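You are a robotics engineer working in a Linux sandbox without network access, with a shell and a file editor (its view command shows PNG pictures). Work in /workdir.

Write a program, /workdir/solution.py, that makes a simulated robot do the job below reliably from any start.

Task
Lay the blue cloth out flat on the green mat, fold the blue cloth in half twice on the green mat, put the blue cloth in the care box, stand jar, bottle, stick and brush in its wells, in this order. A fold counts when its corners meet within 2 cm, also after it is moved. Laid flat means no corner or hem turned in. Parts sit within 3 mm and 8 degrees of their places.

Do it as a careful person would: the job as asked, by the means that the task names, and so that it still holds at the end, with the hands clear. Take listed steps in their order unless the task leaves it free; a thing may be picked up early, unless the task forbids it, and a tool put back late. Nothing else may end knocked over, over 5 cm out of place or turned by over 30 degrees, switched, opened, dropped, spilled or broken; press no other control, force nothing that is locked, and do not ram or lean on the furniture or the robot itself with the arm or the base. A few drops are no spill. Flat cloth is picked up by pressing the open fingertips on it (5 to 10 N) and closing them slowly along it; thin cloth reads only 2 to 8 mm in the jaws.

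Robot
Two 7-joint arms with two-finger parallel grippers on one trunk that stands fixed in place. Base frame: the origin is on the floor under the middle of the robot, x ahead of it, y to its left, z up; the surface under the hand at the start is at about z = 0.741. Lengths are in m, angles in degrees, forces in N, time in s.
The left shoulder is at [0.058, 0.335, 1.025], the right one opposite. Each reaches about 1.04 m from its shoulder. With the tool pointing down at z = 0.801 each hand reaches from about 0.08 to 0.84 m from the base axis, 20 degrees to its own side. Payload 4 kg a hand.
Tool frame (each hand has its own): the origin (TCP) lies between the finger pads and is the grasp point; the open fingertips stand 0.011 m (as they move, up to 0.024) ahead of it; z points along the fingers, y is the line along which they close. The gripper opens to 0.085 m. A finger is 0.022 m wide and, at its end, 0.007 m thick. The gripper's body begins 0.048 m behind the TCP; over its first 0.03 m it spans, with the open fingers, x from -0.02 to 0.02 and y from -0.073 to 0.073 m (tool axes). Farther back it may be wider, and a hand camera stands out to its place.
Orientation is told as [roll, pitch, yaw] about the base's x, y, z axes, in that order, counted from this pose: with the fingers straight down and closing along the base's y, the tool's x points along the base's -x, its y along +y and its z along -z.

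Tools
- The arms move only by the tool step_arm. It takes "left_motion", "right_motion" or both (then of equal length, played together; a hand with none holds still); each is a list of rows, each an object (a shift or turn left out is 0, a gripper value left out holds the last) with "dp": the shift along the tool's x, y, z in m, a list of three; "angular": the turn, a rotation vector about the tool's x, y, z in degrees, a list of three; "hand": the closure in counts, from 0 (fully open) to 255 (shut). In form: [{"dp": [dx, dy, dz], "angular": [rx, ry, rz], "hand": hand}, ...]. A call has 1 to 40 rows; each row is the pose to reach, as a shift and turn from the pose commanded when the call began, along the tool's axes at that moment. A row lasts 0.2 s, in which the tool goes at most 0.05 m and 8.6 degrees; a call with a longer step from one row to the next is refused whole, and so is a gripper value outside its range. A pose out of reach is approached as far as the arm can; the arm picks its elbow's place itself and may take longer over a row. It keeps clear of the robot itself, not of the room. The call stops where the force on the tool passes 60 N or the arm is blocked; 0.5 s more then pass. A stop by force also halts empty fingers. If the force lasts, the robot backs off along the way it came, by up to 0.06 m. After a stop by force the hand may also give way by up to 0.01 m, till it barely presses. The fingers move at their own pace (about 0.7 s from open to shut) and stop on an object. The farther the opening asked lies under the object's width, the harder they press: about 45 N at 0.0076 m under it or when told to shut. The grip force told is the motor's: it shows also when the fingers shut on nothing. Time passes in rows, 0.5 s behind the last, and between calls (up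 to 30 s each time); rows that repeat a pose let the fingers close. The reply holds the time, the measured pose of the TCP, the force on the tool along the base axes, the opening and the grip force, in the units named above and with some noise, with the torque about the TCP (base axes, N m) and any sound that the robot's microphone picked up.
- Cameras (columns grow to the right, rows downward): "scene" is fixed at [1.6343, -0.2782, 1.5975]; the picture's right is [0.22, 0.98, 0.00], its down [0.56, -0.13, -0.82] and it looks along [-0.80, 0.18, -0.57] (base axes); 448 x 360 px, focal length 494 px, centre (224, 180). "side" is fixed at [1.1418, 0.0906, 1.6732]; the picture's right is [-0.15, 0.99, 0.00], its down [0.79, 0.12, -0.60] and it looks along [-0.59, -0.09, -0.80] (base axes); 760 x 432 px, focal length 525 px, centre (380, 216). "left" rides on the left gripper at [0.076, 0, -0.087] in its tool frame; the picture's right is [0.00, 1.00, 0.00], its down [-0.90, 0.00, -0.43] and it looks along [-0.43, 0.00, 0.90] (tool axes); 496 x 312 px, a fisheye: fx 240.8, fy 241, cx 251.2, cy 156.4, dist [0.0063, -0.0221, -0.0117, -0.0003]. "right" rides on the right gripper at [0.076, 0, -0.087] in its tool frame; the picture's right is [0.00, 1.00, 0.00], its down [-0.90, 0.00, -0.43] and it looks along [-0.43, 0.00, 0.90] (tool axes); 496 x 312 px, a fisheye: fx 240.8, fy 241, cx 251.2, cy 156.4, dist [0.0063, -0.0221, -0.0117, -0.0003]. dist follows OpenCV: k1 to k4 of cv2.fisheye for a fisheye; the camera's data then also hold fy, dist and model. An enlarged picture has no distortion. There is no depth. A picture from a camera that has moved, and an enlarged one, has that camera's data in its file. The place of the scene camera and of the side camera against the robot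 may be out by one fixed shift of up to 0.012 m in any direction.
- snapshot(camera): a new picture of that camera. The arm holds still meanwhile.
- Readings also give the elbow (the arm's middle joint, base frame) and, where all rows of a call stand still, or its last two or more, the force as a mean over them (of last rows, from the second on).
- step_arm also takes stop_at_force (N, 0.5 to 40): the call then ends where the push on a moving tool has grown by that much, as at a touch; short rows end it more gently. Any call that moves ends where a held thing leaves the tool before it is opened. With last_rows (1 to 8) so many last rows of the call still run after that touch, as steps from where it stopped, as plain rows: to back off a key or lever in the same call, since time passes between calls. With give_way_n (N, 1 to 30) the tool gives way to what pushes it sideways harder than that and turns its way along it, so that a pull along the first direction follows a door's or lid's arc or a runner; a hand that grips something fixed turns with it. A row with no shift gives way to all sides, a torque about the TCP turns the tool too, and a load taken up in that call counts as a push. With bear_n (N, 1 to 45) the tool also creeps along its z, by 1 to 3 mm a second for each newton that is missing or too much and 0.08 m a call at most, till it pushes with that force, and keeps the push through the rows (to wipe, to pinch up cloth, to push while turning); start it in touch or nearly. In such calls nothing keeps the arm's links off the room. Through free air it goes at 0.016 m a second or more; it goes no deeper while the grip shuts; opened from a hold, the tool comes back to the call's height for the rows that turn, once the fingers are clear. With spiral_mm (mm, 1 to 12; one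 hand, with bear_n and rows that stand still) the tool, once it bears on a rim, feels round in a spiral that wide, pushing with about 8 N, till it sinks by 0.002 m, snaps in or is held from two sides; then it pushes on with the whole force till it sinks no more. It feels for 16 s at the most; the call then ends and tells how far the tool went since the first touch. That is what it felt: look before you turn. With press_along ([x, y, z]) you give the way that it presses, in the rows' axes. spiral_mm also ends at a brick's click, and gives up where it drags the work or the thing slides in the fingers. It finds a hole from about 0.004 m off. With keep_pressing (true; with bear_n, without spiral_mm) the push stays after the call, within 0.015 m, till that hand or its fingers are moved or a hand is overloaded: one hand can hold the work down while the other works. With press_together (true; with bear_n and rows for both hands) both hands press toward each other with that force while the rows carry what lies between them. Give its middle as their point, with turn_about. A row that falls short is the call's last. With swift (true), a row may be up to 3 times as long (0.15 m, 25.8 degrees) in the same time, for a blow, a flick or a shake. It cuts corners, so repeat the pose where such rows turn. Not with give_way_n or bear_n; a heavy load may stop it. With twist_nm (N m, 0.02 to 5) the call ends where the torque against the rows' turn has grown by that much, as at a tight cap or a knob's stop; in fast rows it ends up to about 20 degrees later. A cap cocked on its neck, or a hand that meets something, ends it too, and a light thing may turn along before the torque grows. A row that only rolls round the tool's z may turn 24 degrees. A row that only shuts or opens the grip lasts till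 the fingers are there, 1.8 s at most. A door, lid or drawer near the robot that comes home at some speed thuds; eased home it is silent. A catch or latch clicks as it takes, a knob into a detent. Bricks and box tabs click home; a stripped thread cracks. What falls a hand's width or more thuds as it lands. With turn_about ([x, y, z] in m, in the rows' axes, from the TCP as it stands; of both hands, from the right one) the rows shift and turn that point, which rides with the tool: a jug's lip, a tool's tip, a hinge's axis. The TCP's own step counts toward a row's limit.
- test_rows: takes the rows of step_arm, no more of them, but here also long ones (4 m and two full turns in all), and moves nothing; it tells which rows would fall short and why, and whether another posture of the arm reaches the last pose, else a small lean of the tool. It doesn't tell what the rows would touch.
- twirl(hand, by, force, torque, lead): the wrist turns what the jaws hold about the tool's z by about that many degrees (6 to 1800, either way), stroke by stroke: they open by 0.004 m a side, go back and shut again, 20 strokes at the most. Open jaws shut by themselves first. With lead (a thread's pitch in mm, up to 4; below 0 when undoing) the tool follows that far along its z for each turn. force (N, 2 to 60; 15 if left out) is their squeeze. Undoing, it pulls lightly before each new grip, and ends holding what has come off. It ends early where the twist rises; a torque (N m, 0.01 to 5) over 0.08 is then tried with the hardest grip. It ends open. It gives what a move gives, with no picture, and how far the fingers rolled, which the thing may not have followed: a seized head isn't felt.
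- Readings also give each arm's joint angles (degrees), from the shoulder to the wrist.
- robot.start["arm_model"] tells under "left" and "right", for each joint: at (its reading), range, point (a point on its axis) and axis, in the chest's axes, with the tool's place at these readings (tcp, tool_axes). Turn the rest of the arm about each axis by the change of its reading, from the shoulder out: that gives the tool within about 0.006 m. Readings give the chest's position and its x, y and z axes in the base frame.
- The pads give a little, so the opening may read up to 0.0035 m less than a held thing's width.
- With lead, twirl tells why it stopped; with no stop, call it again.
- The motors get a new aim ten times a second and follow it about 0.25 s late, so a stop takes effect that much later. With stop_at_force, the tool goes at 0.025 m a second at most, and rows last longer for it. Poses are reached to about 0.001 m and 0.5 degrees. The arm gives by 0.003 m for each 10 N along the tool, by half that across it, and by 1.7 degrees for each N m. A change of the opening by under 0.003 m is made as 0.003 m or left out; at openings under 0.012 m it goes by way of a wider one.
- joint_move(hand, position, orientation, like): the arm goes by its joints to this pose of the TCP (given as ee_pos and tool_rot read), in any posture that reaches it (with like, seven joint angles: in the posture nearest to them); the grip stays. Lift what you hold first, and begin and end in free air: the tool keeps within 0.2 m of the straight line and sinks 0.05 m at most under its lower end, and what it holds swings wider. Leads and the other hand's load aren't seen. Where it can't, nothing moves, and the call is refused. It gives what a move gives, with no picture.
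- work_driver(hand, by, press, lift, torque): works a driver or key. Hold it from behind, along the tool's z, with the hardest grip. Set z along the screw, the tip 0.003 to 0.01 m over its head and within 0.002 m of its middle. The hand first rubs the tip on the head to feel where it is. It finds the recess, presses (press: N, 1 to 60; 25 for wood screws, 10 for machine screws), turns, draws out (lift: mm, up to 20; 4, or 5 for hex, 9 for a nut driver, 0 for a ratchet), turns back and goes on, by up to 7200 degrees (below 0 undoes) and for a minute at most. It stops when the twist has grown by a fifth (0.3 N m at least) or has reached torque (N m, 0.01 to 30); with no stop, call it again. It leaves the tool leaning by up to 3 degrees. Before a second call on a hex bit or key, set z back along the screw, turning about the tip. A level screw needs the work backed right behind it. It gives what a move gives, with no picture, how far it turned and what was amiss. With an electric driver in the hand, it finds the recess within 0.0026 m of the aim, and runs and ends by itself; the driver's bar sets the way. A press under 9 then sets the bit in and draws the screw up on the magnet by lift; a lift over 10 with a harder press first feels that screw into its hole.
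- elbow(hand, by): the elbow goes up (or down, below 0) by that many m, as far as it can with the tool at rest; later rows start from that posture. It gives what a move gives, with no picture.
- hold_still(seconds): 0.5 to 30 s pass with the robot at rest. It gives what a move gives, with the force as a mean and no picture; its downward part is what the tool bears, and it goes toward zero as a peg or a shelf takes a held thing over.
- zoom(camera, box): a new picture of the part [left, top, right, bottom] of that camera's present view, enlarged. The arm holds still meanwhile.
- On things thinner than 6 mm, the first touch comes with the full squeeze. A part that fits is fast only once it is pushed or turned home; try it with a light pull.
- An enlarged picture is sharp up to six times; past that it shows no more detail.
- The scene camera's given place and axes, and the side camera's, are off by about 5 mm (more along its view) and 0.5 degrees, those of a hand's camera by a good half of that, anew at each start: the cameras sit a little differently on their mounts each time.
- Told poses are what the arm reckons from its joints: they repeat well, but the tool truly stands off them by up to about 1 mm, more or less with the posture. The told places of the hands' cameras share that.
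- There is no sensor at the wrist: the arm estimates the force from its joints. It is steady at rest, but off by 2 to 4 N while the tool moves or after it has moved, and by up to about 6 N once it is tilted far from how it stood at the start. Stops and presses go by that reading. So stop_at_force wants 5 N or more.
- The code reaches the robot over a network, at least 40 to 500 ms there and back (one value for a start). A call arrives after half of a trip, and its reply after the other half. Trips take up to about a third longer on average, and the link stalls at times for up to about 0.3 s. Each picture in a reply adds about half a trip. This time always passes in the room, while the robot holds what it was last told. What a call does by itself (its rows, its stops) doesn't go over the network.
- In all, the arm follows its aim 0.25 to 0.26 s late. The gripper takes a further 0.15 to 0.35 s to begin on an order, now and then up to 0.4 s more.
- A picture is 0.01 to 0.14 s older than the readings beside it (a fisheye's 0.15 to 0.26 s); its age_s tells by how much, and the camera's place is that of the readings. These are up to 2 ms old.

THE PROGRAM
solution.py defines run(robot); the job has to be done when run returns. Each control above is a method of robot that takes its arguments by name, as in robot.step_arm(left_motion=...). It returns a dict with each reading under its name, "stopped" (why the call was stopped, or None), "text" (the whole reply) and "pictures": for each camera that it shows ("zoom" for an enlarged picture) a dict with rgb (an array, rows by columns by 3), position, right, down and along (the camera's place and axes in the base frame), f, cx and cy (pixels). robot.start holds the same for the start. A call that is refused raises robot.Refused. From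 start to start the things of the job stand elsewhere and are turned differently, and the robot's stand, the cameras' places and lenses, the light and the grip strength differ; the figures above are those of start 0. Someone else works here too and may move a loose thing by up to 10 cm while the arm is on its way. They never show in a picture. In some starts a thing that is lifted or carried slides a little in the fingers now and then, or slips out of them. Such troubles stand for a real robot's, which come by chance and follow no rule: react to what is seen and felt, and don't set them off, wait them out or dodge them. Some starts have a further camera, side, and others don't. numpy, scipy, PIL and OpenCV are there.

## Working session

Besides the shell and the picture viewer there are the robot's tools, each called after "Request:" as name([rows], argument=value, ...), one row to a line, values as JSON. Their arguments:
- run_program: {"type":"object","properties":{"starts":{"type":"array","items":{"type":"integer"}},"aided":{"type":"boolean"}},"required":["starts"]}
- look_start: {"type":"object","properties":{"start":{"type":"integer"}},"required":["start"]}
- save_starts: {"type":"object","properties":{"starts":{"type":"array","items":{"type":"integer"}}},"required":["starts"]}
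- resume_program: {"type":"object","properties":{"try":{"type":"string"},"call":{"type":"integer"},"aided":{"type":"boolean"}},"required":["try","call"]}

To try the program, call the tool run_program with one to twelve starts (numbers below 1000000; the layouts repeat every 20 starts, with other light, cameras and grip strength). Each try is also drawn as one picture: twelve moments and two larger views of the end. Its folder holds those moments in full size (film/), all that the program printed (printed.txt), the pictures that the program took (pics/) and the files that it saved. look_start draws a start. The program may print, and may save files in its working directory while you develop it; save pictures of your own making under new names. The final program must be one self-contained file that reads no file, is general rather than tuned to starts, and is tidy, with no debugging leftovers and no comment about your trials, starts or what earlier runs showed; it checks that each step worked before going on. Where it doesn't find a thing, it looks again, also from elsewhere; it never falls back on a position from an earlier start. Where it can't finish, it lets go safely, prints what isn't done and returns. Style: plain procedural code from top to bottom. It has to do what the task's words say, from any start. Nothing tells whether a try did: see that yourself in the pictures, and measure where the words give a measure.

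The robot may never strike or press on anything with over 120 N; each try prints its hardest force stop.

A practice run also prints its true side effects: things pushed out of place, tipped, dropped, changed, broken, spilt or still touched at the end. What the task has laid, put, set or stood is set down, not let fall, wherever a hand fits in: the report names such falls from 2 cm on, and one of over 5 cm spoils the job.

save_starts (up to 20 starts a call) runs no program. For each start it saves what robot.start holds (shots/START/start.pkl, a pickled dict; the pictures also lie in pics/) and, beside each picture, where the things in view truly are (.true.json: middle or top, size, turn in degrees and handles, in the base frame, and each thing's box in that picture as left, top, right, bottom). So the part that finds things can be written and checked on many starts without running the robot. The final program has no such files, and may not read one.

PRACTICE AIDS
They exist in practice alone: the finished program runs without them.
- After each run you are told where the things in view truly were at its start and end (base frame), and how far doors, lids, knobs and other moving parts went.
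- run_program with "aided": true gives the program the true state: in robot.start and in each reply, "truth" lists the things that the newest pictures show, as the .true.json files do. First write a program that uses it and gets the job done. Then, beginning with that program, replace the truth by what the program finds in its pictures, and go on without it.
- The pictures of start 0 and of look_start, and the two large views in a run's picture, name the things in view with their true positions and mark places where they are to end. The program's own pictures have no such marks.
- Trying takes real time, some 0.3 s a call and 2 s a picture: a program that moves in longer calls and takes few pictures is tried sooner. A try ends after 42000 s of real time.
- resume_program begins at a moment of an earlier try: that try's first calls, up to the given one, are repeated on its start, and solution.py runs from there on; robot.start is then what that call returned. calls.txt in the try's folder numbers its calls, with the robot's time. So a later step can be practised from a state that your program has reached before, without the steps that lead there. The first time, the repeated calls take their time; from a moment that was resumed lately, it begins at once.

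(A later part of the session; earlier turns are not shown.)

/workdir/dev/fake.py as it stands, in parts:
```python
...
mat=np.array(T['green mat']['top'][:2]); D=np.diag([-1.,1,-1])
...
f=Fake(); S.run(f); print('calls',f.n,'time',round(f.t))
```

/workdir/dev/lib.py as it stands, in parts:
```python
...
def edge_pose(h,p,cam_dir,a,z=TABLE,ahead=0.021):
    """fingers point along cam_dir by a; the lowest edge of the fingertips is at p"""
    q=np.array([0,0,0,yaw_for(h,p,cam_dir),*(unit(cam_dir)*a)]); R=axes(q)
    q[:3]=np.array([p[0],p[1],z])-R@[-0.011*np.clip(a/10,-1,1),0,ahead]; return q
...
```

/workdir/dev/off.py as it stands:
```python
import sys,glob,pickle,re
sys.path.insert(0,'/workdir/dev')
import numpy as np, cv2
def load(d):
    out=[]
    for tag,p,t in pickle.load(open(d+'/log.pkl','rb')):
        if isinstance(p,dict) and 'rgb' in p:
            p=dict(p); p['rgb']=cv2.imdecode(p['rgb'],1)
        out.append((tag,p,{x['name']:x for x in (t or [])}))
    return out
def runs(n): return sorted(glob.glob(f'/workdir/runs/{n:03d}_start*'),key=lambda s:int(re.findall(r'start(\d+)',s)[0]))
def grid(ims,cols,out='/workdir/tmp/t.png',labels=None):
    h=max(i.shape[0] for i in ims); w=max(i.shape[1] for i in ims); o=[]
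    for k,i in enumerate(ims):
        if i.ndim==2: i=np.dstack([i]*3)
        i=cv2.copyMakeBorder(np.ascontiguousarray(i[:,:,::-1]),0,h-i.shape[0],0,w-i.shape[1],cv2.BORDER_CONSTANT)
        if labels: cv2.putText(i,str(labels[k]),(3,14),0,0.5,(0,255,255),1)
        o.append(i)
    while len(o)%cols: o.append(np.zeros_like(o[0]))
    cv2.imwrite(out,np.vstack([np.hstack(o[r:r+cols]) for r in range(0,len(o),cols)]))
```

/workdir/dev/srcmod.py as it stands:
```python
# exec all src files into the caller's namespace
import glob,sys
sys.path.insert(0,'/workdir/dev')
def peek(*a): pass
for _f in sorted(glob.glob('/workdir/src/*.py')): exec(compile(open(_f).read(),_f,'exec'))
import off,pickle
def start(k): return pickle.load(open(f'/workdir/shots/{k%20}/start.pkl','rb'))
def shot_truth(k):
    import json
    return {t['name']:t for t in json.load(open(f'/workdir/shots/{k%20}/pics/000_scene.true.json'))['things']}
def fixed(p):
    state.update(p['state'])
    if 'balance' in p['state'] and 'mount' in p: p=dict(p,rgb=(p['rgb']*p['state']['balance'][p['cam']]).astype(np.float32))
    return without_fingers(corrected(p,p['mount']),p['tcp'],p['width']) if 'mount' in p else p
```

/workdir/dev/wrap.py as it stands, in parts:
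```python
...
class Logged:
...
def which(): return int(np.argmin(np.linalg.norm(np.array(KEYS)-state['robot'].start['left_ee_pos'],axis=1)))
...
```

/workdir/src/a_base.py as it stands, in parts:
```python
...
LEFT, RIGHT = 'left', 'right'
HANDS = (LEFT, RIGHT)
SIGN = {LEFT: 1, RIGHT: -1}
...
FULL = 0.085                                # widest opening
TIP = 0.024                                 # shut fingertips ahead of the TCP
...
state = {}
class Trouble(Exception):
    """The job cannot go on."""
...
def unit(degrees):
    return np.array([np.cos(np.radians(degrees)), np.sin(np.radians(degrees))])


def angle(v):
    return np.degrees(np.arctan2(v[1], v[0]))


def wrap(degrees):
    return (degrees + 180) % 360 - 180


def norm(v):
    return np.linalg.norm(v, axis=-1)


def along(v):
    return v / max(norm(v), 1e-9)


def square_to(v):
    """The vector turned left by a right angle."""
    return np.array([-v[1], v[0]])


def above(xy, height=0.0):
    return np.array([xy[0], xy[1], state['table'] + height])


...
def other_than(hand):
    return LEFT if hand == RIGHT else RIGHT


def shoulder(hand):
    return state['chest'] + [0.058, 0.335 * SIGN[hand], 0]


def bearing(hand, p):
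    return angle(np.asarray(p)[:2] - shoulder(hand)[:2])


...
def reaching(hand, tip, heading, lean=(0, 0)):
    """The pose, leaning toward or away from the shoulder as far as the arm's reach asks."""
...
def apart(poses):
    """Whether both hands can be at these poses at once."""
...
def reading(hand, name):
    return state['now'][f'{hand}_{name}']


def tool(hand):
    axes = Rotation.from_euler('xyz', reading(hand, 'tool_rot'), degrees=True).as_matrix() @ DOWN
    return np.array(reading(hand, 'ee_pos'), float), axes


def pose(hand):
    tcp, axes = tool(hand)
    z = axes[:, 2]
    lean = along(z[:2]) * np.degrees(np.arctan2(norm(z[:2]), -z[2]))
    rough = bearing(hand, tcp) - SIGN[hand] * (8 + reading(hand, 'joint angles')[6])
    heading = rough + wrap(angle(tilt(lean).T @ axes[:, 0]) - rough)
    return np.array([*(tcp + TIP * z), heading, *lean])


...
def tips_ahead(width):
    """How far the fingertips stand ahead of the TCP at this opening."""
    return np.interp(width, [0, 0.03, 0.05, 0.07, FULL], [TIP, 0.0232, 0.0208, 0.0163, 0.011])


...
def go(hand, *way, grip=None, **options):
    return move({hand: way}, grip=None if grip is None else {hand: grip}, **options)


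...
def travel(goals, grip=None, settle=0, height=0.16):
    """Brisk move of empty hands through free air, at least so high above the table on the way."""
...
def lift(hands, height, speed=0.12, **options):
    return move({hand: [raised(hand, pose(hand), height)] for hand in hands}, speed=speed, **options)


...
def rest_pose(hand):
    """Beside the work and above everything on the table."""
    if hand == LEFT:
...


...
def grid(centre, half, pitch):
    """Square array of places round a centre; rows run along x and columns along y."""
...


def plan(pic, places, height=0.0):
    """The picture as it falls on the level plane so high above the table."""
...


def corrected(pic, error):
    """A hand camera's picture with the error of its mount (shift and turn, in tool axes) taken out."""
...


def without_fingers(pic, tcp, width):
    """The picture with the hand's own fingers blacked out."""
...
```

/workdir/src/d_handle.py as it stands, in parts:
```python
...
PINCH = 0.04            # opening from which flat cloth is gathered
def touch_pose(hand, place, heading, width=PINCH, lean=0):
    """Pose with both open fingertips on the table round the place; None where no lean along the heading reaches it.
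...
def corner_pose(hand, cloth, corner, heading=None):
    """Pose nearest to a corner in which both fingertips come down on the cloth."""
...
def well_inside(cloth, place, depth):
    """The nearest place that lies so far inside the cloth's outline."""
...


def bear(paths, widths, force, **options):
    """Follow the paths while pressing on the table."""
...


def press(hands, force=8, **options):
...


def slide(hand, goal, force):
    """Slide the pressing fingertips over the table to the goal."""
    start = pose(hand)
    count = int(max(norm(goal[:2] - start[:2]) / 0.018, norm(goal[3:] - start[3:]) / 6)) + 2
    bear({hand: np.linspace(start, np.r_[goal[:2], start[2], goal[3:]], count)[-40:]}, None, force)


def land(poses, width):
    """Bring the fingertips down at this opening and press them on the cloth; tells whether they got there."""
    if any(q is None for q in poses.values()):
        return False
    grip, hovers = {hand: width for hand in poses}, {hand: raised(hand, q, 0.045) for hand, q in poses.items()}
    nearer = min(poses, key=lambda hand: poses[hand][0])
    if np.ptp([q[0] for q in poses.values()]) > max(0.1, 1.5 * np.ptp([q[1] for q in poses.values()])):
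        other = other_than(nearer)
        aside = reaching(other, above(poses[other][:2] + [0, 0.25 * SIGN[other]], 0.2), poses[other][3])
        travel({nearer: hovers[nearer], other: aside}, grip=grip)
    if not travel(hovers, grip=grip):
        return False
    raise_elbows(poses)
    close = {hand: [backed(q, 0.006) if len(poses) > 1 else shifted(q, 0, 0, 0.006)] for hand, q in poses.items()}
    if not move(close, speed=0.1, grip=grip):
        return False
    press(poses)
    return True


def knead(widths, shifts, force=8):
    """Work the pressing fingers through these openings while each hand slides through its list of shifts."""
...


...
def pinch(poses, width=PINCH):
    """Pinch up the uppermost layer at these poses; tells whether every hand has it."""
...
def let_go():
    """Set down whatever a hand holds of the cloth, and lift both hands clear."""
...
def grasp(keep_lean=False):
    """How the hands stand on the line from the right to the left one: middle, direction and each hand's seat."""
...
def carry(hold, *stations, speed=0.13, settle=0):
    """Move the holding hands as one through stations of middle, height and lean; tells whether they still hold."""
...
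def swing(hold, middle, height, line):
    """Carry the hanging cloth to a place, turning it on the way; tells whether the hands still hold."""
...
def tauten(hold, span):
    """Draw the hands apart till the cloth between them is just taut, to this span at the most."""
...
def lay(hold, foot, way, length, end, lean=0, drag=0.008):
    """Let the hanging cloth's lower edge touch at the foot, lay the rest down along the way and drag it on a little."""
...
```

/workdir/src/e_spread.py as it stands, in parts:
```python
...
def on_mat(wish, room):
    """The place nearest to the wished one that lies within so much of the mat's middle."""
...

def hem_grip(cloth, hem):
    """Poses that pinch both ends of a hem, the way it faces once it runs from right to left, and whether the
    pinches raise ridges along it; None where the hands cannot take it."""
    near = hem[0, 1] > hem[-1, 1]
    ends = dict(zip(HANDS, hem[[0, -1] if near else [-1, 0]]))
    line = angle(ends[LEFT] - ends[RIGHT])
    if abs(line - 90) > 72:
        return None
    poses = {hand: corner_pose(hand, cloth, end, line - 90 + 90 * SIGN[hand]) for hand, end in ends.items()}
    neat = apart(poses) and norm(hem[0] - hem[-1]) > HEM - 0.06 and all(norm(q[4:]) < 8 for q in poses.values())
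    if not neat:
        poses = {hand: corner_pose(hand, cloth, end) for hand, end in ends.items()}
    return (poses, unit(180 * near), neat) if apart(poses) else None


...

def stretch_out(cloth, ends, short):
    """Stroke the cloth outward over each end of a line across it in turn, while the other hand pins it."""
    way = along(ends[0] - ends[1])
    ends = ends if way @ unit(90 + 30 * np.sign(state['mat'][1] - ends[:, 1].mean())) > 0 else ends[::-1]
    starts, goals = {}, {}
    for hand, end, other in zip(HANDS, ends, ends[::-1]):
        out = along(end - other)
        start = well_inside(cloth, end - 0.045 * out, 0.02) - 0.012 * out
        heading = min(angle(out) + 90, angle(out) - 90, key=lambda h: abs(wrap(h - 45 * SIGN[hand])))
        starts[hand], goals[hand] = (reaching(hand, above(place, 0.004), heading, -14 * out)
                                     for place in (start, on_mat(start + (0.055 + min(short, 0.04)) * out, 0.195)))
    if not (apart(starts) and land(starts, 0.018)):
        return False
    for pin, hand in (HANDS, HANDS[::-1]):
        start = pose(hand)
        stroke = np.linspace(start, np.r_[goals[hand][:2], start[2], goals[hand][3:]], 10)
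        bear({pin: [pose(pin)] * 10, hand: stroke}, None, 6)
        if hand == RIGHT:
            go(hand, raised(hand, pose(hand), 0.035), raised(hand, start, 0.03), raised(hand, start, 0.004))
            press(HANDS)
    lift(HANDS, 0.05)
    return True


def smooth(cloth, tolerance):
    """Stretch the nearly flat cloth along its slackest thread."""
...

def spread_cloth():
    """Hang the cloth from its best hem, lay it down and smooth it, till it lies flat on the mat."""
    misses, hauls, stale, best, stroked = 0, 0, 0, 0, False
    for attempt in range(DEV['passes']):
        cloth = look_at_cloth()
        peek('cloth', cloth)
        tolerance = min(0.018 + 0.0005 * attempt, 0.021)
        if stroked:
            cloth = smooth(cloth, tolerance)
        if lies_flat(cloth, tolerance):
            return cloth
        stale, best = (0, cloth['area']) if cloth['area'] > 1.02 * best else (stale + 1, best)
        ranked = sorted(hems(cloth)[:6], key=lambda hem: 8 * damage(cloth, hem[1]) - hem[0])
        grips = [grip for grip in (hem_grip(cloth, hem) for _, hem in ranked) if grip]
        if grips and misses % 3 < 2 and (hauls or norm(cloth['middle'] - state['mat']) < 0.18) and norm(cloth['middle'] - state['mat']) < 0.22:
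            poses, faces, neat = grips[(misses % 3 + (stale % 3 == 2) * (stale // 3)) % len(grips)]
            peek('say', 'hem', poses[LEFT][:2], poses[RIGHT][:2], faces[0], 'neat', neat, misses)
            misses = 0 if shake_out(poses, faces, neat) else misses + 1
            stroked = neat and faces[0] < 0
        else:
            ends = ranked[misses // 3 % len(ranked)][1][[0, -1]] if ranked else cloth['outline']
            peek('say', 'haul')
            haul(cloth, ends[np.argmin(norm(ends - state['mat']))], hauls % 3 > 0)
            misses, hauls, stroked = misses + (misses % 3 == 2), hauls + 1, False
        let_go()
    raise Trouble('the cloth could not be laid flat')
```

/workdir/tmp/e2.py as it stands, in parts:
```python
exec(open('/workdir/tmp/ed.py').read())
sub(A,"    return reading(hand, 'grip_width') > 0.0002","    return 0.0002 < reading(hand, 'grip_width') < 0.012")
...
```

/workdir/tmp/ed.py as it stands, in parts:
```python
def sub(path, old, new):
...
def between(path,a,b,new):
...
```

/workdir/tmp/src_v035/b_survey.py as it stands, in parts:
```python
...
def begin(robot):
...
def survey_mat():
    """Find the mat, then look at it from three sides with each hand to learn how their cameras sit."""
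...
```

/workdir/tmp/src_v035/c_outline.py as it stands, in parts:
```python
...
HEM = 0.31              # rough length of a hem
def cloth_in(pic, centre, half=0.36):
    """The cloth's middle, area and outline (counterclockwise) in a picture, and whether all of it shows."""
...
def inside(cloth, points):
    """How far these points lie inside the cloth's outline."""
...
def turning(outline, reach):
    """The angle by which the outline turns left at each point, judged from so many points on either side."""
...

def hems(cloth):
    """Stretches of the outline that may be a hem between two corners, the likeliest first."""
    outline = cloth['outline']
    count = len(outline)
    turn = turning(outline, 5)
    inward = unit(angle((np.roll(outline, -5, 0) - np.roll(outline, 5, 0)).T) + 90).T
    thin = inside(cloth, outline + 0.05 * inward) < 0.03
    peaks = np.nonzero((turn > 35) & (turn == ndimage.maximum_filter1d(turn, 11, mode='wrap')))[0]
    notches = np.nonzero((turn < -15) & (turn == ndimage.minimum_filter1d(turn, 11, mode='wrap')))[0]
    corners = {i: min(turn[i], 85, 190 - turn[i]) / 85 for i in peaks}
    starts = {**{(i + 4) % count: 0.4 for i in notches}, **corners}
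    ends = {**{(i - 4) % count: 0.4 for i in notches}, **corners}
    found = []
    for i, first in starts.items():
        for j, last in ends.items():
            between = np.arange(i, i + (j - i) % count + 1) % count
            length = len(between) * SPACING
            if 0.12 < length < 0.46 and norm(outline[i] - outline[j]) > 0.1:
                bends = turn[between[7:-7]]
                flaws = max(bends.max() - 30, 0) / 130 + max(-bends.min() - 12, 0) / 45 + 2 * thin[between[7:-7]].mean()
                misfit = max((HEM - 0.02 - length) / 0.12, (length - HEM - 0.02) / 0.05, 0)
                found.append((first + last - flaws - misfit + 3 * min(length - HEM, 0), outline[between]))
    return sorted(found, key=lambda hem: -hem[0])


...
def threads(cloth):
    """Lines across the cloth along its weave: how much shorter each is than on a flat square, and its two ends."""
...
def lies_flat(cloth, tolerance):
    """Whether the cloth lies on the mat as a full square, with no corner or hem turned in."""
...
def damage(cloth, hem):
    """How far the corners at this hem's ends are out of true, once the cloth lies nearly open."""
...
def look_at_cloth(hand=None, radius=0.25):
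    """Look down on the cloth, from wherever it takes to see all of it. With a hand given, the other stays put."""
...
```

View /workdir/tmp/t.png

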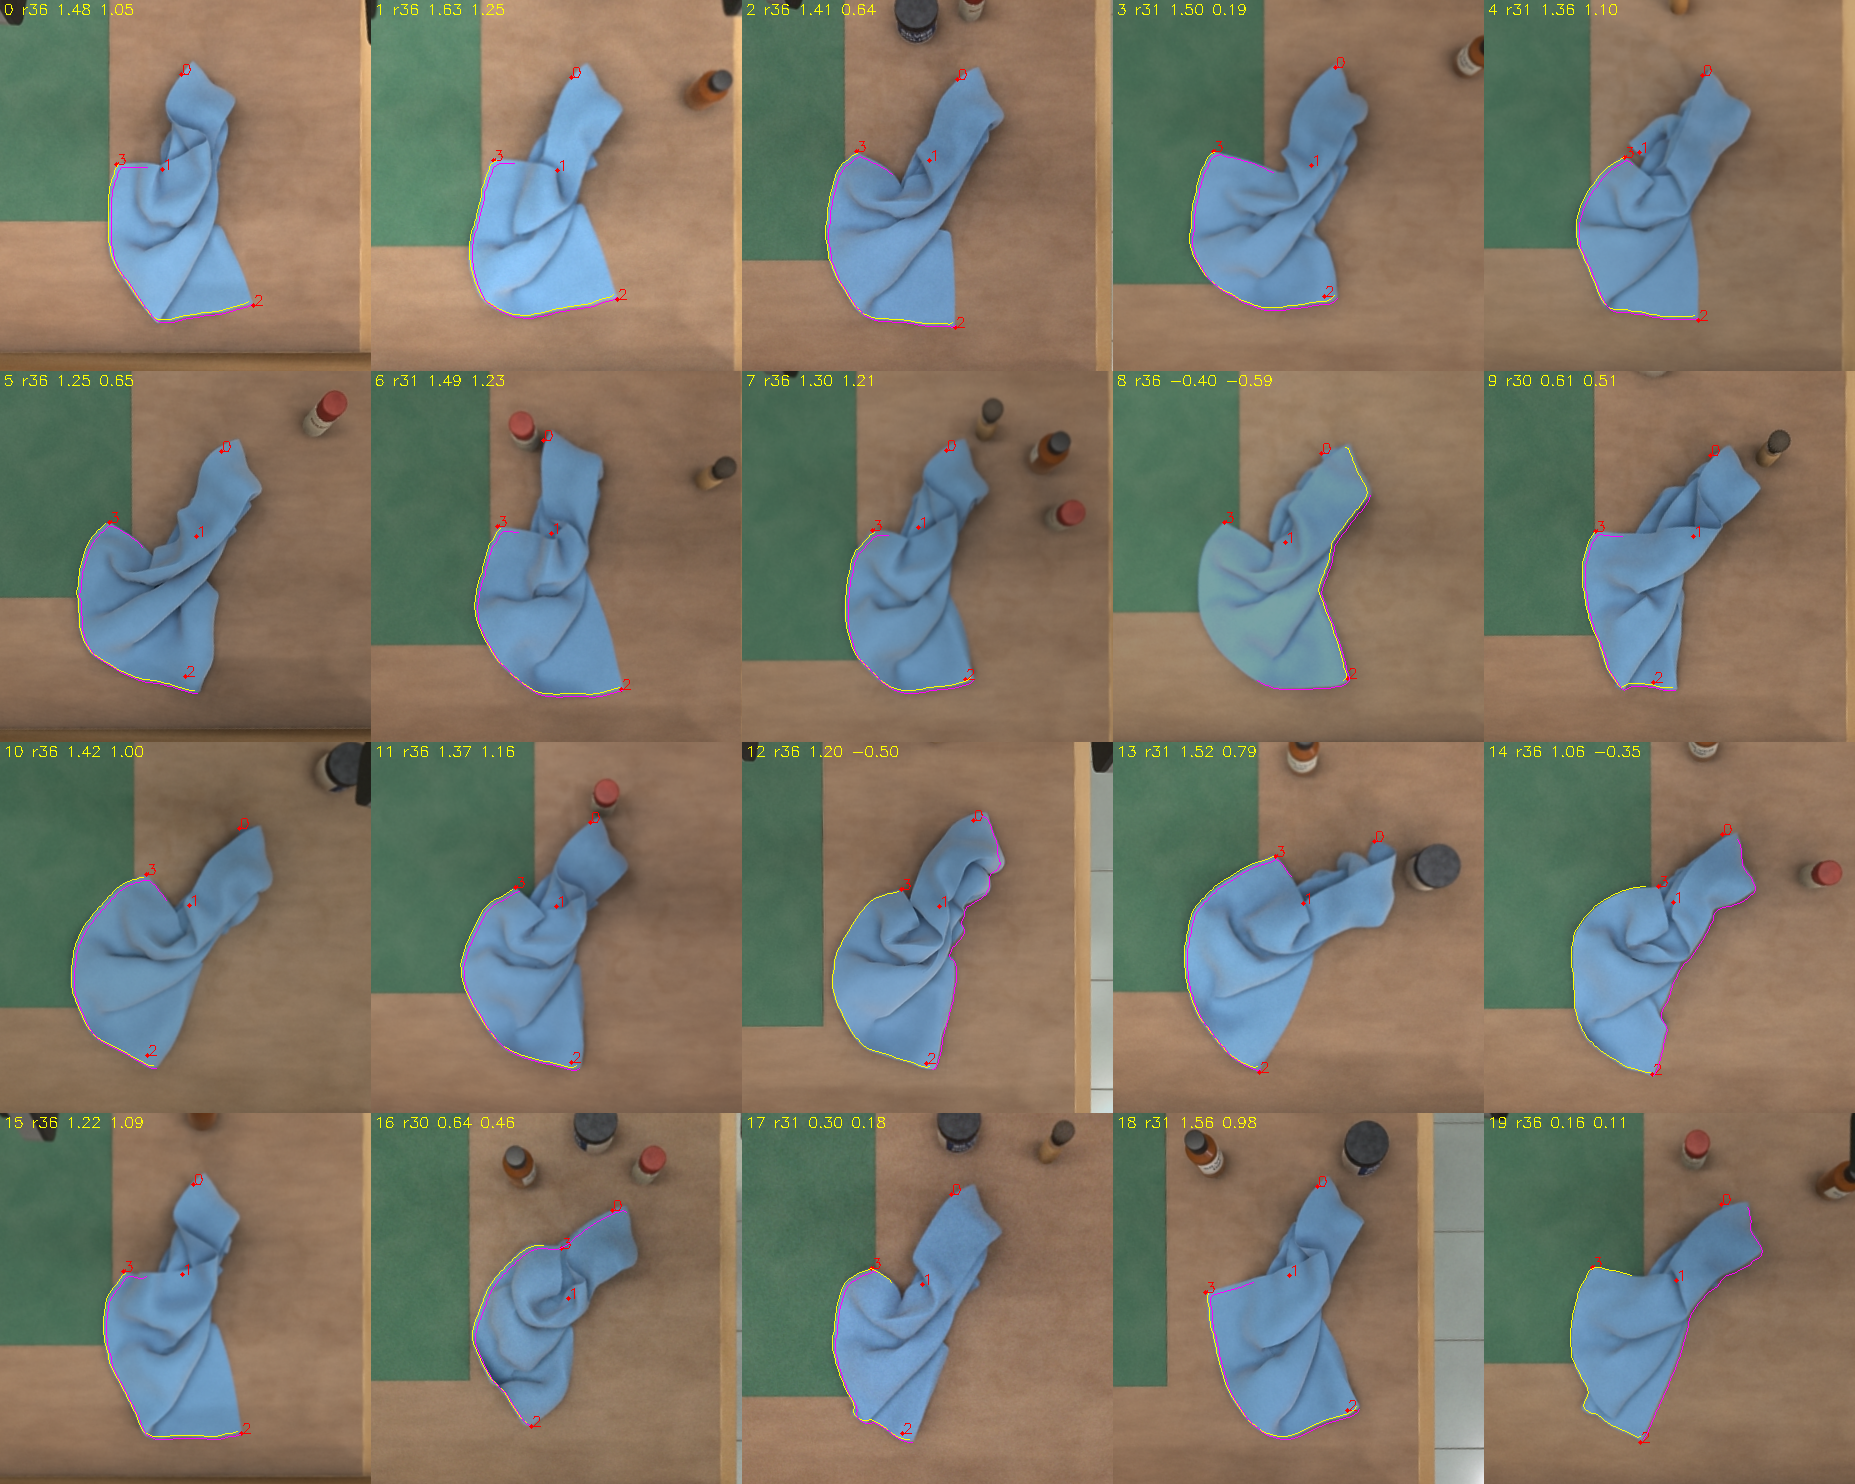

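```bash
cd /workdir; cat > tmp/q.py <<'E'
import sys,re; sys.path.insert(0,'/workdir/dev')
from srcmod import *
for n in (30,31,36):
  for d in off.runs(n):
    L=off.load(d); out={}
    for i,(tag,p,T) in enumerate(L):
        if 'look_at_cloth' in tag and isinstance(p,dict) and p.get('model')!='fisheye' and 'blue cloth' in T and p['cam'] in HANDS and p['cam'] not in out:
            state.update(p['state']); q=corrected(p,p['mount']); c=np.array(T['blue cloth']['centre'][:2])
            v=plan(q,grid(c,0.05,0.002)).reshape(-1,3); v=v[v[:,2]>v[:,0]*1.1]
            if len(v): m=np.median(v,0); b=m*state['balance'][p['cam']]; out[p['cam']]=(m.astype(int).tolist(),b.astype(int).tolist(),round(b[2]/b[1],2),round(b[2]/b[0],2))
    print(n,d.split('start')[-1],out)
E
python3 tmp/q.py
```

```text
30 23 {'left': ([102, 136, 163], [98, 131, 163], np.float64(1.24), np.float64(1.65)), 'right': ([109, 147, 178], [121, 159, 200], np.float64(1.25), np.float64(1.64))}
30 26 {'left': ([91, 127, 157], [97, 131, 161], np.float64(1.23), np.float64(1.66)), 'right': ([107, 141, 170], [117, 160, 200], np.float64(1.25), np.float64(1.7))}
30 27 {'left': ([122, 169, 212], [105, 144, 177], np.float64(1.23), np.float64(1.68)), 'right': ([106, 149, 189], [113, 151, 183], np.float64(1.21), np.float64(1.61))}
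30 29 {'left': ([95, 131, 160], [100, 136, 168], np.float64(1.23), np.float64(1.67)), 'right': ([103, 147, 184], [123, 175, 219], np.float64(1.25), np.float64(1.78))}
30 32 {'left': ([112, 139, 168], [90, 121, 148], np.float64(1.22), np.float64(1.65)), 'right': ([126, 166, 202], [123, 167, 208], np.float64(1.24), np.float64(1.69))}
30 33 {'left': ([106, 146, 181], [103, 143, 179], np.float64(1.25), np.float64(1.73)), 'right': ([102, 139, 167], [115, 156, 192], np.float64(1.23), np.float64(1.67))}
30 34 {'left': ([117, 160, 192], [98, 134, 165], np.float64(1.23), np.float64(1.68)), 'right': ([119, 158, 191], [117, 158, 194], np.float64(1.23), np.float64(1.66))}
30 35 {'left': ([95, 127, 159], [98, 135, 171], np.float64(1.26), np.float64(1.74)), 'right': ([108, 149, 180], [123, 174, 217], np.float64(1.25), np.float64(1.75))}
30 36 {'left': ([129, 171, 198], [101, 135, 164], np.float64(1.22), np.float64(1.62)), 'right': ([123, 169, 204], [106, 146, 183], np.float64(1.25), np.float64(1.72))}
30 37 {'left': ([110, 135, 154], [95, 129, 163], np.float64(1.26), np.float64(1.72)), 'right': ([125, 164, 193], [116, 161, 203], np.float64(1.26), np.float64(1.74))}
30 38 {'left': ([98, 138, 166], [101, 141, 176], np.float64(1.25), np.float64(1.74)), 'right': ([68, 96, 116], [110, 152, 198], np.float64(1.3), np.float64(1.79))}
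30 39 {'left': ([108, 142, 166], [95, 130, 162], np.float64(1.25), np.float64(1.7)), 'right': ([118, 164, 194], [135, 183, 234], np.float64(1.28), np.float64(1.73))}
31 22 {'left': ([84, 107, 129], [89, 119, 152], np.float64(1.27), np.float64(1.7)), 'right': ([135, 193, 236], [133, 184, 229], np.float64(1.24), np.float64(1.72))}
31 23 {'left': ([102, 136, 163], [98, 131, 163], np.float64(1.24), np.float64(1.65)), 'right': ([110, 147, 178], [122, 159, 200], np.float64(1.25), np.float64(1.63))}
31 24 {'left': ([124, 165, 201], [97, 132, 164], np.float64(1.25), np.float64(1.68)), 'right': ([135, 182, 224], [127, 172, 213], np.float64(1.24), np.float64(1.67))}
31 26 {'left': ([91, 127, 158], [97, 131, 162], np.float64(1.24), np.float64(1.67)), 'right': ([104, 141, 172], [114, 160, 202], np.float64(1.26), np.float64(1.77))}
31 27 {'left': ([122, 169, 213], [105, 144, 178], np.float64(1.24), np.float64(1.69)), 'right': ([103, 146, 187], [110, 148, 181], np.float64(1.22), np.float64(1.64))}
31 28 {'left': ([160, 212, 250], [101, 135, 162], np.float64(1.2), np.float64(1.61)), 'right': ([111, 152, 192], [106, 143, 179], np.float64(1.25), np.float64(1.69))}
31 31 {'left': ([108, 141, 175], [104, 139, 173], np.float64(1.24), np.float64(1.66)), 'right': ([108, 156, 201], [117, 162, 201], np.float64(1.24), np.float64(1.71))}
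31 32 {'left': ([112, 139, 168], [90, 122, 149], np.float64(1.23), np.float64(1.65)), 'right': ([125, 166, 200], [122, 167, 206], np.float64(1.23), np.float64(1.69))}
31 33 {'left': ([106, 145, 181], [103, 142, 179], np.float64(1.26), np.float64(1.73)), 'right': ([99, 136, 163], [112, 153, 187], np.float64(1.22), np.float64(1.67))}
31 34 {'left': ([127, 174, 209], [107, 145, 179], np.float64(1.23), np.float64(1.68)), 'right': ([112, 150, 182], [110, 150, 185], np.float64(1.24), np.float64(1.68))}
31 37 {'left': ([106, 130, 148], [103, 138, 176], np.float64(1.27), np.float64(1.7)), 'right': ([111, 143, 168], [103, 141, 176], np.float64(1.25), np.float64(1.71))}
31 38 {'left': ([98, 138, 166], [101, 141, 176], np.float64(1.25), np.float64(1.74)), 'right': ([68, 96, 115], [110, 152, 196], np.float64(1.29), np.float64(1.78))}
36 20 {'left': ([111, 150, 189], [115, 153, 190], np.float64(1.24), np.float64(1.66)), 'right': ([73, 100, 117], [92, 126, 151], np.float64(1.19), np.float64(1.63))}
36 21 {'left': ([102, 137, 169], [123, 169, 211], np.float64(1.25), np.float64(1.71)), 'right': ([112, 153, 191], [121, 167, 207], np.float64(1.24), np.float64(1.7))}
36 22 {'left': ([92, 117, 140], [97, 130, 165], np.float64(1.26), np.float64(1.69)), 'right': ([118, 169, 208], [115, 161, 201], np.float64(1.25), np.float64(1.75))}
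36 25 {'left': ([109, 151, 189], [93, 127, 157], np.float64(1.23), np.float64(1.68)), 'right': ([108, 153, 189], [123, 169, 212], np.float64(1.26), np.float64(1.72))}
36 27 {'left': ([106, 149, 187], [92, 127, 156], np.float64(1.23), np.float64(1.7)), 'right': ([101, 148, 192], [108, 150, 186], np.float64(1.24), np.float64(1.72))}
36 28 {'left': ([164, 217, 253], [103, 138, 164], np.float64(1.19), np.float64(1.59)), 'right': ([118, 160, 200], [112, 151, 186], np.float64(1.23), np.float64(1.66))}
36 30 {'left': ([124, 166, 195], [96, 131, 159], np.float64(1.22), np.float64(1.65)), 'right': ([128, 179, 212], [108, 148, 182], np.float64(1.23), np.float64(1.67))}
36 31 {'left': ([102, 133, 166], [98, 131, 164], np.float64(1.25), np.float64(1.67)), 'right': ([116, 167, 217], [126, 174, 217], np.float64(1.25), np.float64(1.72))}
36 32 {'left': ([119, 147, 177], [96, 128, 157], np.float64(1.23), np.float64(1.64)), 'right': ([118, 157, 192], [115, 158, 198], np.float64(1.25), np.float64(1.72))}
36 34 {'left': ([127, 173, 208], [107, 144, 179], np.float64(1.24), np.float64(1.68)), 'right': ([113, 152, 186], [111, 152, 189], np.float64(1.25), np.float64(1.7))}
36 35 {'left': ([97, 130, 163], [100, 138, 175], np.float64(1.26), np.float64(1.75)), 'right': ([95, 131, 159], [108, 154, 194], np.float64(1.26), np.float64(1.78))}
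36 39 {'left': ([111, 147, 171], [98, 135, 167], np.float64(1.24), np.float64(1.7)), 'right': ([105, 145, 170], [120, 163, 205], np.float64(1.26), np.float64(1.7))}
```

```bash
cd /workdir; cp -r src tmp/src_v036
cat > tmp/e.py <<'E'
exec(open('/workdir/tmp/ed.py').read())
sub(A,'''    tcp, axes = tool(hand)
    pic = {**pic, 'axes': axes, 'rgb': (pic['rgb'] * state['balance'][hand]).astype(np.float32)}
    return without_fingers(corrected(pic, state['mount'][hand]), tcp, reading(hand, 'grip_width'))''',
'''    """A hand camera's picture with its colours balanced, overexposed blue restored and its place corrected."""
    tcp, axes = tool(hand)
    rgb = (pic['rgb'] * state['balance'][hand]).astype(np.float32)
    clipped = (pic['rgb'][..., 2] > 245) & (pic['rgb'][..., 0] < 240)
    rgb[clipped, 2] = np.maximum(rgb[clipped, 2], 1.25 * rgb[clipped, 1])
    pic = corrected({**pic, 'axes': axes, 'rgb': rgb}, state['mount'][hand])
    return without_fingers(pic, tcp, reading(hand, 'grip_width'))''')
sub(C,'''def hems(cloth):''','''def sharpest(turn, least):
    """The points at which an outline turns most, and by at least so much."""
    return np.nonzero((turn > least) & (turn == ndimage.maximum_filter1d(turn, 11, mode='wrap')))[0]


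def hems(cloth):''')
between(C,"    peaks = np.nonzero((turn > 35)","    starts = {","""    notches = sharpest(-turn, 15)
    corners = {i: min(turn[i], 85, 190 - turn[i]) / 85 for i in sharpest(turn, 35)}
""")
between(E,'def hem_grip','def stretch_out','''def edge_pose(hand, cloth, place, outward):
    """Pose that pinches on the line from this place along outward, as near to the cloth's edge as it can."""
    places = place + np.outer(np.arange(0.04, -0.08, -0.002), outward)
    pads = [s * 0.007 * outward + t * (PINCH / 2 + 0.006) * square_to(outward) for s in (-1, 1) for t in (-1, 1)]
    fits = inside(cloth, places[:, None] + pads).min(1) > 0.006
    return touch_pose(hand, places[np.argmax(fits)], angle(outward)) if fits.any() else None


def hem_grip(cloth, hem):
    """Poses that pinch the cloth at both ends of a hem, the way the hem faces once it runs from right to left, and
    whether the pinches raise one ridge along it; None where the hands cannot take it."""
    near = hem[0, 1] > hem[-1, 1]
    ends = dict(zip(HANDS, hem[[0, -1] if near else [-1, 0]]))
    line = along(ends[LEFT] - ends[RIGHT])
    if abs(angle(line) - 90) > 72:
        return None
    inward = square_to(along(hem[-1] - hem[0]))
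    poses = {hand: edge_pose(hand, cloth, end + DEV['depth'] * inward, SIGN[hand] * line) for hand, end in ends.items()}
    neat = apart(poses) and norm(hem[0] - hem[-1]) > HEM - 0.07 and all(norm(q[4:]) < 16 for q in poses.values())
    if not neat:
        poses = {hand: corner_pose(hand, cloth, end) for hand, end in ends.items()}
    return (poses, unit(180 * near), neat) if apart(poses) else None


def haul_corner(cloth, rank):
    """A corner of the heap, counted from the one nearest to the mat's middle."""
    corners = [(0, corner) for corner in cloth['outline'][sharpest(turning(cloth['outline'], 5), 45)]]
    corners += [(0.04, end) for _, hem in hems(cloth)[:1] for end in hem[[0, -1]]] or [(0, cloth['outline'][0])]
    return sorted(corners, key=lambda corner: corner[0] + norm(corner[1] - state['mat']))[rank % len(corners)][1]


def haul(cloth, corner, attempt):
    """Press the fingertips on a corner, or pinch it, and drag the cloth by it along a diagonal of the mat."""
    spot = on_mat([0.5, 0], 0.02)
    start = well_inside(cloth, corner, 0.018 + 0.008 * (attempt % 3 == 1))
    diagonal = np.where(spot > start, 1, -1) / np.sqrt(2)
    goal = spot + 0.205 * diagonal
    bend = goal - 0.65 * norm(goal - start) * unit(angle(diagonal) + 0.3 * wrap(angle(diagonal) - angle(goal - start)))
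    t = np.linspace(0, 1, int(norm(goal - start) / 0.016) + 3)[:, None]
    track = (1 - t) ** 2 * start + 2 * t * (1 - t) * bend + t ** 2 * goal
    hand = min(HANDS, key=lambda hand: norm(track - shoulder(hand)[:2]).max())
    travel({other_than(hand): rest_pose(other_than(hand))})
    if attempt % 3 == 2 and pinch({hand: corner_pose(hand, cloth, corner)}):
        go(hand, *[reaching(hand, above(place, 0.015), bearing(hand, place)) for place in track[3:]], speed=0.1)
    elif attempt % 3 < 2 and land({hand: touch_pose(hand, start, bearing(hand, start), 0)}, 0):
        first, last = pose(hand), reaching(hand, above(goal), bearing(hand, goal))
        bear({hand: [np.r_[place, first[2], first[3:] + share * (last - first)[3:]]
                     for place, share in zip(track, t)][-40:]}, None, 6)
    state['cloth'] = spot


def stroke_out(hold, way):
    """Free the held ridge: tip the hands so that only their outer fingers bear, open them and draw the hem out."""
    if DEV['release'] == 'A':
        tip = 14
        carry(hold, (hold['middle'], 0.004, -tip * way), speed=0.05)
        peek('landed', above(hold['middle']), 0.2)
        press(HANDS, 5)
        widths = np.r_[np.linspace(0.013, 0.04, 5), [0.04] * 9]
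        rise = np.r_[0, widths[:-1]] / 2 * np.sin(np.radians(tip))
        drawn = np.interp(range(len(widths)), [3, 12], [0, DEV['depth'] + 0.02])
        knead(widths, {hand: np.c_[np.outer(drawn, way), rise] for hand in HANDS}, 5)
    else:
        carry(hold, (hold['middle'], 0.004, 0), speed=0.05)
        peek('landed', above(hold['middle']), 0.2)
        press(HANDS, 6)
        widths = np.r_[np.linspace(0.013, 0.056, 8), [0.056] * 7]
        opened = np.r_[0, widths[:-1]]
        drawn = opened / 2 + np.interp(range(len(widths)), [8, 13], [0, DEV['depth'] - 0.012])
        knead(widths, {hand: np.c_[np.outer(drawn, way), tips_ahead(opened) - TIP] for hand in HANDS}, 6)
    lift(HANDS, 0.05)


def shake_out(poses, way, neat):
    """Hang the cloth from both ends of a hem and lay it down on the mat, with that hem last."""
    if not pinch(poses):
        return False
    hold, spot = grasp(keep_lean=neat), on_mat([0.56, 0], 0.02)
    depth = DEV['depth'] if neat else 0.038
    length, foot = HEM - depth - 0.007, spot - way * (HEM / 2 + 0.018)
    state['cloth'] = spot
    if not (swing(hold, [np.clip(hold['middle'][0], spot[0] - 0.05, spot[0] + 0.1), spot[1]], 0.2, 90)
            and tauten(hold, HEM - (0.028 if neat else 0.04))
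            and carry(hold, (spot - 0.08 * way, length + 0.045, 0), (foot - 0.06 * way, length + 0.025, 0), settle=3)
            and lay(hold, foot, way, length, depth, drag=0)):
        return False
    end, back = hold['middle'], (depth - 0.02) * way
    carry(hold, (end - 0.15 * back, 0.6 * depth, 0), (end - back, 0.012, 0), speed=0.06)
    if neat and all(touch_pose(hand, pose(hand)[:2] + depth * way, 90 * SIGN[hand]) is not None for hand in HANDS):
        stroke_out(hold, way)
    return True


def spread_fingers(places, way, slack):
    """Press the open fingers astride a pleat and part them; the inner one stays where it is."""
    width = 0.04
    poses = {hand: touch_pose(hand, place, angle(way) + (90 if square_to(way)[1] * SIGN[hand] > 0 else -90), width)
             for hand, place in places.items()}
    if len(poses) == 1:
        travel({hand: rest_pose(hand) for hand in HANDS if hand not in poses})
    if not land(poses, width):
        return False
    peek('astride', above(np.mean(list(places.values()), 0)), 0.2)
    widths = np.r_[np.linspace(width, min(width + slack + 0.006, FULL), 9), [min(width + slack + 0.006, FULL)] * 3]
    opened = np.r_[width, widths[:-1]]
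    knead(widths, {hand: np.c_[np.outer(opened - width, way) / 2, tips_ahead(opened) - tips_ahead(width)] for hand in poses}, 6)
    lift(poses, 0.05)
    return True


''')
between(E,'def stretch_out','def spread_cloth','''def smooth(cloth, tolerance, way):
    """Open what is left of the pleat behind the hem that faces this way."""
    for _ in range(3):
        short, ends = threads(cloth)
        keep = np.abs((ends[:, 0] - ends[:, 1]) @ way) > 0.7 * norm(ends[:, 0] - ends[:, 1])
        short, ends = short[keep], ends[keep]
        peek('say', 'threads', np.round(short * 1000))
        if len(short) != 7 or short.max() < tolerance or cloth['area'] < 0.7 * HEM ** 2:
            break
        tips = np.array([pair[np.argmax(pair @ way)] for pair in ends])
        out = along(np.sum([along(pair[0] - pair[1]) * np.sign((pair[0] - pair[1]) @ way) for pair in ends], 0))
        tips[0] += 0.02 * along(tips[1] - tips[0])
        tips[-1] += 0.02 * along(tips[-2] - tips[-1])
        if min(short[0], short[-1]) > tolerance:
            chosen = dict(zip(HANDS, (0, 6) if tips[0, 1] > tips[6, 1] else (6, 0)))
        else:
            k = np.argmax(short)
            chosen = {LEFT if tips[k, 1] > 0 else RIGHT: k}
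        peek('say', 'stretch', chosen)
        if not spread_fingers({hand: tips[k] - (DEV['depth'] - 0.012) * out for hand, k in chosen.items()}, out,
                              min(short[k] for k in chosen.values())):
            break
        cloth = look_at_cloth()
        peek('cloth', cloth)
    return cloth


''')
between(E,'def spread_cloth','    raise Trouble(','''def spread_cloth():
    """Hang the cloth from its best hem, lay it down and smooth it, till it lies flat on the mat."""
    misses, hauls, last = 0, 0, None
    for attempt in range(DEV['passes']):
        cloth = look_at_cloth()
        peek('cloth', cloth)
        tolerance = min(0.014 + 0.001 * attempt, 0.021)
        if last is not None and last[1]:
            cloth = smooth(cloth, tolerance, last[0])
        if lies_flat(cloth, tolerance) and not DEV.get('again'):
            return cloth
        ranked = sorted(hems(cloth)[:8], key=lambda hem: 8 * damage(cloth, hem[1]) - hem[0])
        grips = [grip for grip in (hem_grip(cloth, hem) for _, hem in ranked) if grip]
        grips.sort(key=lambda grip: last is not None and grip[1] @ last[0] > 0)
        if grips and misses % 3 < 2 and norm(cloth['middle'] - state['mat']) < 0.15 and (hauls > 2 or cloth['area'] > 0.4 * HEM ** 2):
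            poses, way, neat = grips[misses % 3 % len(grips)]
            peek('say', 'hem', poses[LEFT][:2], poses[RIGHT][:2], way[0], 'neat', neat, misses)
            misses, last = (0, (way, neat)) if shake_out(poses, way, neat) else (misses + 1, None)
        else:
            peek('say', 'haul')
            haul(cloth, haul_corner(cloth, hauls // 3), hauls)
            misses, hauls, last = misses + (misses % 3 == 2), hauls + 1, None
        let_go()
''')
between(D,'def slide(','def land(','')
E
python3 tmp/e.py; cat tmp/ed.py; cat > dev/u11.py <<'E'
def guarded(f,*a):
    try: f(*a); return True
    except Exception as e:
        import traceback; print(f.__name__,state['now']['time'],traceback.format_exc()[-350:] if not isinstance(e,Trouble) else e); return None
class Timed(Logged):
    def __getattr__(s,name):
        if state['now']['time']>DEV['limit'] and DEV.get('who','').count('look_at') and name=='step_arm' and sys._getframe(1).f_back.f_back.f_back.f_code.co_name=='travel': raise Trouble('time')
        return Logged.__getattr__(s,name)
def run(robot):
    begin(Timed(robot)); k=which(); v=VAR.get(k,0); DEV.update(limit=175,passes=8,depth=(0.052,0.078)[v%2],release='AB'[v//2],again=True)
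    print(DEV['depth'],DEV['release'])
    survey_mat()
    state['cloth']=cloth_in(state['robot'].start['pictures']['scene'],state['mat'],0.6)['middle']
    guarded(spread_cloth)
VAR={0:0,2:0,8:0,1:1,5:1,14:1,3:2,7:2,19:2,6:3,11:3,12:3}
E
sed -i 's/^exec(compile/exec(compile/' dev/srcmod.py; cat dev/fake.py
```

```text
def sub(path, old, new):
    s=open(path).read(); assert s.count(old)==1,(path,old[:60],s.count(old)); open(path,'w').write(s.replace(old,new))
def between(path,a,b,new):
    s=open(path).read(); i=s.index(a); j=s.index(b,i) if b else len(s); open(path,'w').write(s[:i]+new+s[j:])
A,B,C,D,E,F,G,H,I=['/workdir/src/'+n+'.py' for n in 'a_base b_survey c_outline d_handle e_spread f_fold g_discs h_box i_things'.split()]; W='/workdir/dev/wrap.py'
# kinematic stand-in: python3 dev/fake.py [layout] ; runs solution.py against a drawn table
import sys,pickle,json,os,numpy as np,cv2
from scipy.spatial.transform import Rotation as Rot
sys.path.insert(0,'/workdir'); os.chdir('/workdir/tmp')
import solution as S
K=int(sys.argv[1]) if len(sys.argv)>1 else 0
st=pickle.load(open(f'/workdir/shots/{K}/start.pkl','rb')); T={t['name']:t for t in json.load(open(f'/workdir/shots/{K}/pics/000_scene.true.json'))['things']}
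mat=np.array(T['green mat']['top'][:2]); D=np.diag([-1.,1,-1])
def rect(c,a,b,deg=0):
    e=S.unit(deg); n=S.square_to(e); return np.array([c+e*a*i+n*b*j for i,j in((-1,-1),(1,-1),(1,1),(-1,1))])
class Fake:
    class Refused(Exception): pass
    def __init__(s):
        s.start=dict(st,truth=list(T.values())); s.t=0
        s.p={h:np.array(st[h+'_ee_pos']) for h in S.HANDS}; s.R={h:Rot.from_euler('xyz',st[h+'_tool_rot'],degrees=True).as_matrix()@D for h in S.HANDS}
        s.head={h:180*round((S.angle(s.p[h][:2]-[.058,.335*S.SIGN[h]])-S.SIGN[h]*(8+st[h+'_joint angles'][6]))/180) for h in S.HANDS}; s.w={h:0.085 for h in S.HANDS}; s.n=0; s.has={}; s.items={n:np.r_[T[v]['centre'][:2],0.741] for n,v in S.NAMES.items()}
        c=np.array(T['blue cloth']['own_corners'])[:,:2]; s.poly=np.array([c[3],c[3]+[0.08,-0.03],c[3]+[0.16,-0.01],c[2],c[0]+[0.03,0.04],c[0],c[1]])
    def reply(s,stopped=None):
        r={'time':round(s.t,1),'stopped':stopped,'text':'','truth':list(T.values())}
        for h in S.HANDS:
            r[h+'_ee_pos']=s.p[h].tolist(); r[h+'_tool_rot']=Rot.from_matrix(s.R[h]@D).as_euler('xyz',degrees=True).tolist(); r[h+'_grip_width']=s.w[h]; r[h+'_grip_force']=30.; r[h+'_contact_force']=[0,0,0]; r[h+'_torque']=[0,0,0]; r[h+'_elbow']=((S.shoulder(h)+s.p[h]-0.31*s.R[h][:,2])/2+[0,0,0.3]).tolist() if 'chest' in S.state else [0,0,0]
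            r[h+'_joint angles']=[0]*6+[S.SIGN[h]*(S.bearing(h,s.p[h])-s.head[h])-8]
        return r
    def step_arm(s,**kw):
        s.n+=1; k=3 if kw.get('swift') else 1; ns=set(); who=[]; fr=sys._getframe(1)
        while fr: who.append(fr.f_code.co_name); fr=fr.f_back
        for h in S.HANDS:
            rows=kw.get(h+'_motion')
            if not rows: continue
            json.dumps(rows); ns.add(len(rows)); p0,R0=s.p[h],s.R[h]; warn=None
            for i,row in enumerate(rows):
                p=p0+R0@row.get('dp',[0,0,0]); R=R0@Rot.from_rotvec(row.get('angular',[0,0,0]),degrees=True).as_matrix()
                d=np.linalg.norm(p-s.p[h]); a=np.degrees(Rot.from_matrix(s.R[h].T@R).magnitude())
                if d>0.05*k or a>8.6*k: raise Fake.Refused(f'row {i} {d} {a} {who[:6]}')
                pp=s.p[h]; s.p[h],s.R[h]=p,R; z=R[:,2]; lean=S.along(z[:2])*np.degrees(np.arctan2(np.hypot(*z[:2]),-z[2]))
                s.head[h]+=S.wrap(S.angle(S.tilt(lean).T@R[:,0])-s.head[h]); w=np.linalg.norm(p-0.31*z-S.shoulder(h))
                if not 0.295<w<0.72: warn=f'stretch {w:.3f}'
                if abs(s.head[h]-S.bearing(h,p))>166: warn=f'heading {s.head[h]:.0f}'
                if s.has.get(h): s.items[s.has[h]]=s.items[s.has[h]]+p-pp
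                if 'hand' in row:
                    want=0.085*(1-row['hand']/255); lim=s.held(h,who); s.w[h]=max(want,lim); s.has[h]=s.near if want<lim else None
            if warn: print('  fake:',h,warn,[n for n in who[1:9] if n not in('f','call','step','move')])
        assert len(ns)==1 and max(ns)<=40; s.t+=0.2*max(ns)+0.6
        c=S.on_mat([0.58,0],0.02)
        if 'haul' in who and 'slide' in who: s.poly=S.on_mat([0.5,0],0.02)+np.array([[-0.08,-0.16],[0.22,-0.07],[0.12,0.22],[-0.1,0.15],[-0.13,0.05]])
        if 'stretch_out' in who and 'lift' in who: s.poly=rect(c,0.158,0.158,2)
        if 'lay' in who or 'stow_cloth' in who:
            if 'fold_once' in who: s.poly=rect(S.on_mat([0.5,-0.15],[0.115,0.04]),0.078,0.157,1)
            elif 'fold_twice' in who: s.poly=rect(S.on_mat([0.6,0],[0.045,0.04]),0.08,0.08,45)
            elif 'stow_cloth' in who: s.poly=rect(mat+[0.005,-0.345],0.08,0.08,0)
            else: s.poly=rect(c,0.158,0.158,2); s.poly[K%4]+=(c-s.poly[K%4])*([0.18,0.02] if K%3 else [0.02,0.18])
        return s.reply()
    def held(s,h,who):
        tip=s.p[h]+0.012*s.R[h][:,2]
        for n,I in s.items.items():
            if s.has.get(h)==n or (np.linalg.norm(tip[:2]-I[:2])<0.012 and I[2]<tip[2]<I[2]+0.06): s.near=n; return S.width_of(n)
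        s.near=None
        return 0.003 if tip[2]<0.78 or s.w[h]<0.004 else 0
    def elbow(s,hand,by): s.t+=1.5; return s.reply()
    def joint_move(s,hand,position,orientation,like): s.p[hand]=np.array(position); s.R[hand]=Rot.from_euler('xyz',orientation,degrees=True).as_matrix()@D; s.head[hand]=0; return s.reply()
    def hold_still(s,seconds): s.t+=seconds; return s.reply()
    def cam(s,c):
        p=dict(st['pictures'][c])
        if c in S.HANDS: R=s.R[c]; p.update(position=s.p[c]+R@S.CAMERA,right=R@[0,1,0],down=R@[-0.902,0,-0.431],along=R@[-0.431,0,0.902])
        return p
    def rays(s,p,u,v):
        x=(u-p['cx'])/p['f']; y=(v-p['cy'])/p['f']; z=np.ones_like(x)
        if p.get('model')=='fisheye':
            r=np.hypot(x,y)+1e-9; th=r
            for _ in range(5): th=r/np.polyval([*p['dist'][::-1],1],np.minimum(th,1.2)**2)
            x,y,z=x/r*np.sin(th),y/r*np.sin(th),np.cos(th)
        d=x[...,None]*p['right']+y[...,None]*p['down']+z[...,None]*p['along']; return d/np.linalg.norm(d,axis=-1,keepdims=True)
    def draw(s,p):
        tex=np.zeros((1600,1600,3),np.uint8); tex[:]=(160,128,103); px=lambda P:np.round((np.array(P)+[0.2,0.8])[:,::-1]*1000).astype(np.int32)
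        cv2.fillPoly(tex,[px(rect(mat,.21,.21))],(86,124,99)); cv2.fillPoly(tex,[px(s.poly)],(110,160,220)) if not(p['position'][2]<0.93 and s.w['right']<0.01) else None
        H,W=p['rgb'].shape[:2]; d=s.rays(p,*np.meshgrid(np.arange(W)*1.,np.arange(H)*1.)); P=p['position']+d*((0.741-p['position'][2])/np.minimum(d[...,2:],-1e-3))
        im=cv2.remap(tex,((P[...,1]+0.8)*1000).astype(np.float32),((P[...,0]+0.2)*1000).astype(np.float32),1)
        def at(z): return (p['position']+d*((z-p['position'][2])/np.minimum(d[...,2:],-1e-3)))[...,:2]
        Q=at(0.768)-mat-[-0.135,-0.345]; im[(abs(Q[...,0])<0.03)&(abs(Q[...,1])<0.1)]=(200,188,162)
        for y,r in zip((.07,.0116,-.0382,-.0828),S.WELLS.values()): im[np.linalg.norm(Q-[0,y],axis=-1)<r]=(120,112,96)
        for n,I in s.items.items():
            z0=0
            for z1,r,c in S.THINGS[n]:
                t=np.mean(S.SHADES[(c or 'wood').split()[0]],0); g=np.exp(t[2]); col=np.array([g*np.exp(t[0]/2),g,g/np.exp(t[1]/2)])-8
                for z in np.linspace(z0,z1,5): im[np.linalg.norm(at(I[2]+z)-I[:2],axis=-1)<r]=col
                z0=z1
        p['rgb']=im; return p
    def snapshot(s,camera): return {'pictures':{camera:s.draw(s.cam(camera))},'stopped':None}
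    def zoom(s,camera,box):
        p=s.cam(camera); a=s.rays(p,np.array((box[0]+box[2])/2),np.array((box[1]+box[3])/2)); r=np.cross(p['down'],a); r/=np.linalg.norm(r)
        q=dict(rgb=np.zeros((496,496,3)),position=p['position'],along=a,right=r,down=np.cross(a,r),f=248/np.tan((box[2]-box[0])/2/p['f']),cx=248,cy=248)
        return {'pictures':{'zoom':s.draw(q)},'stopped':None}
f=Fake(); S.run(f); print('calls',f.n,'time',round(f.t))
```

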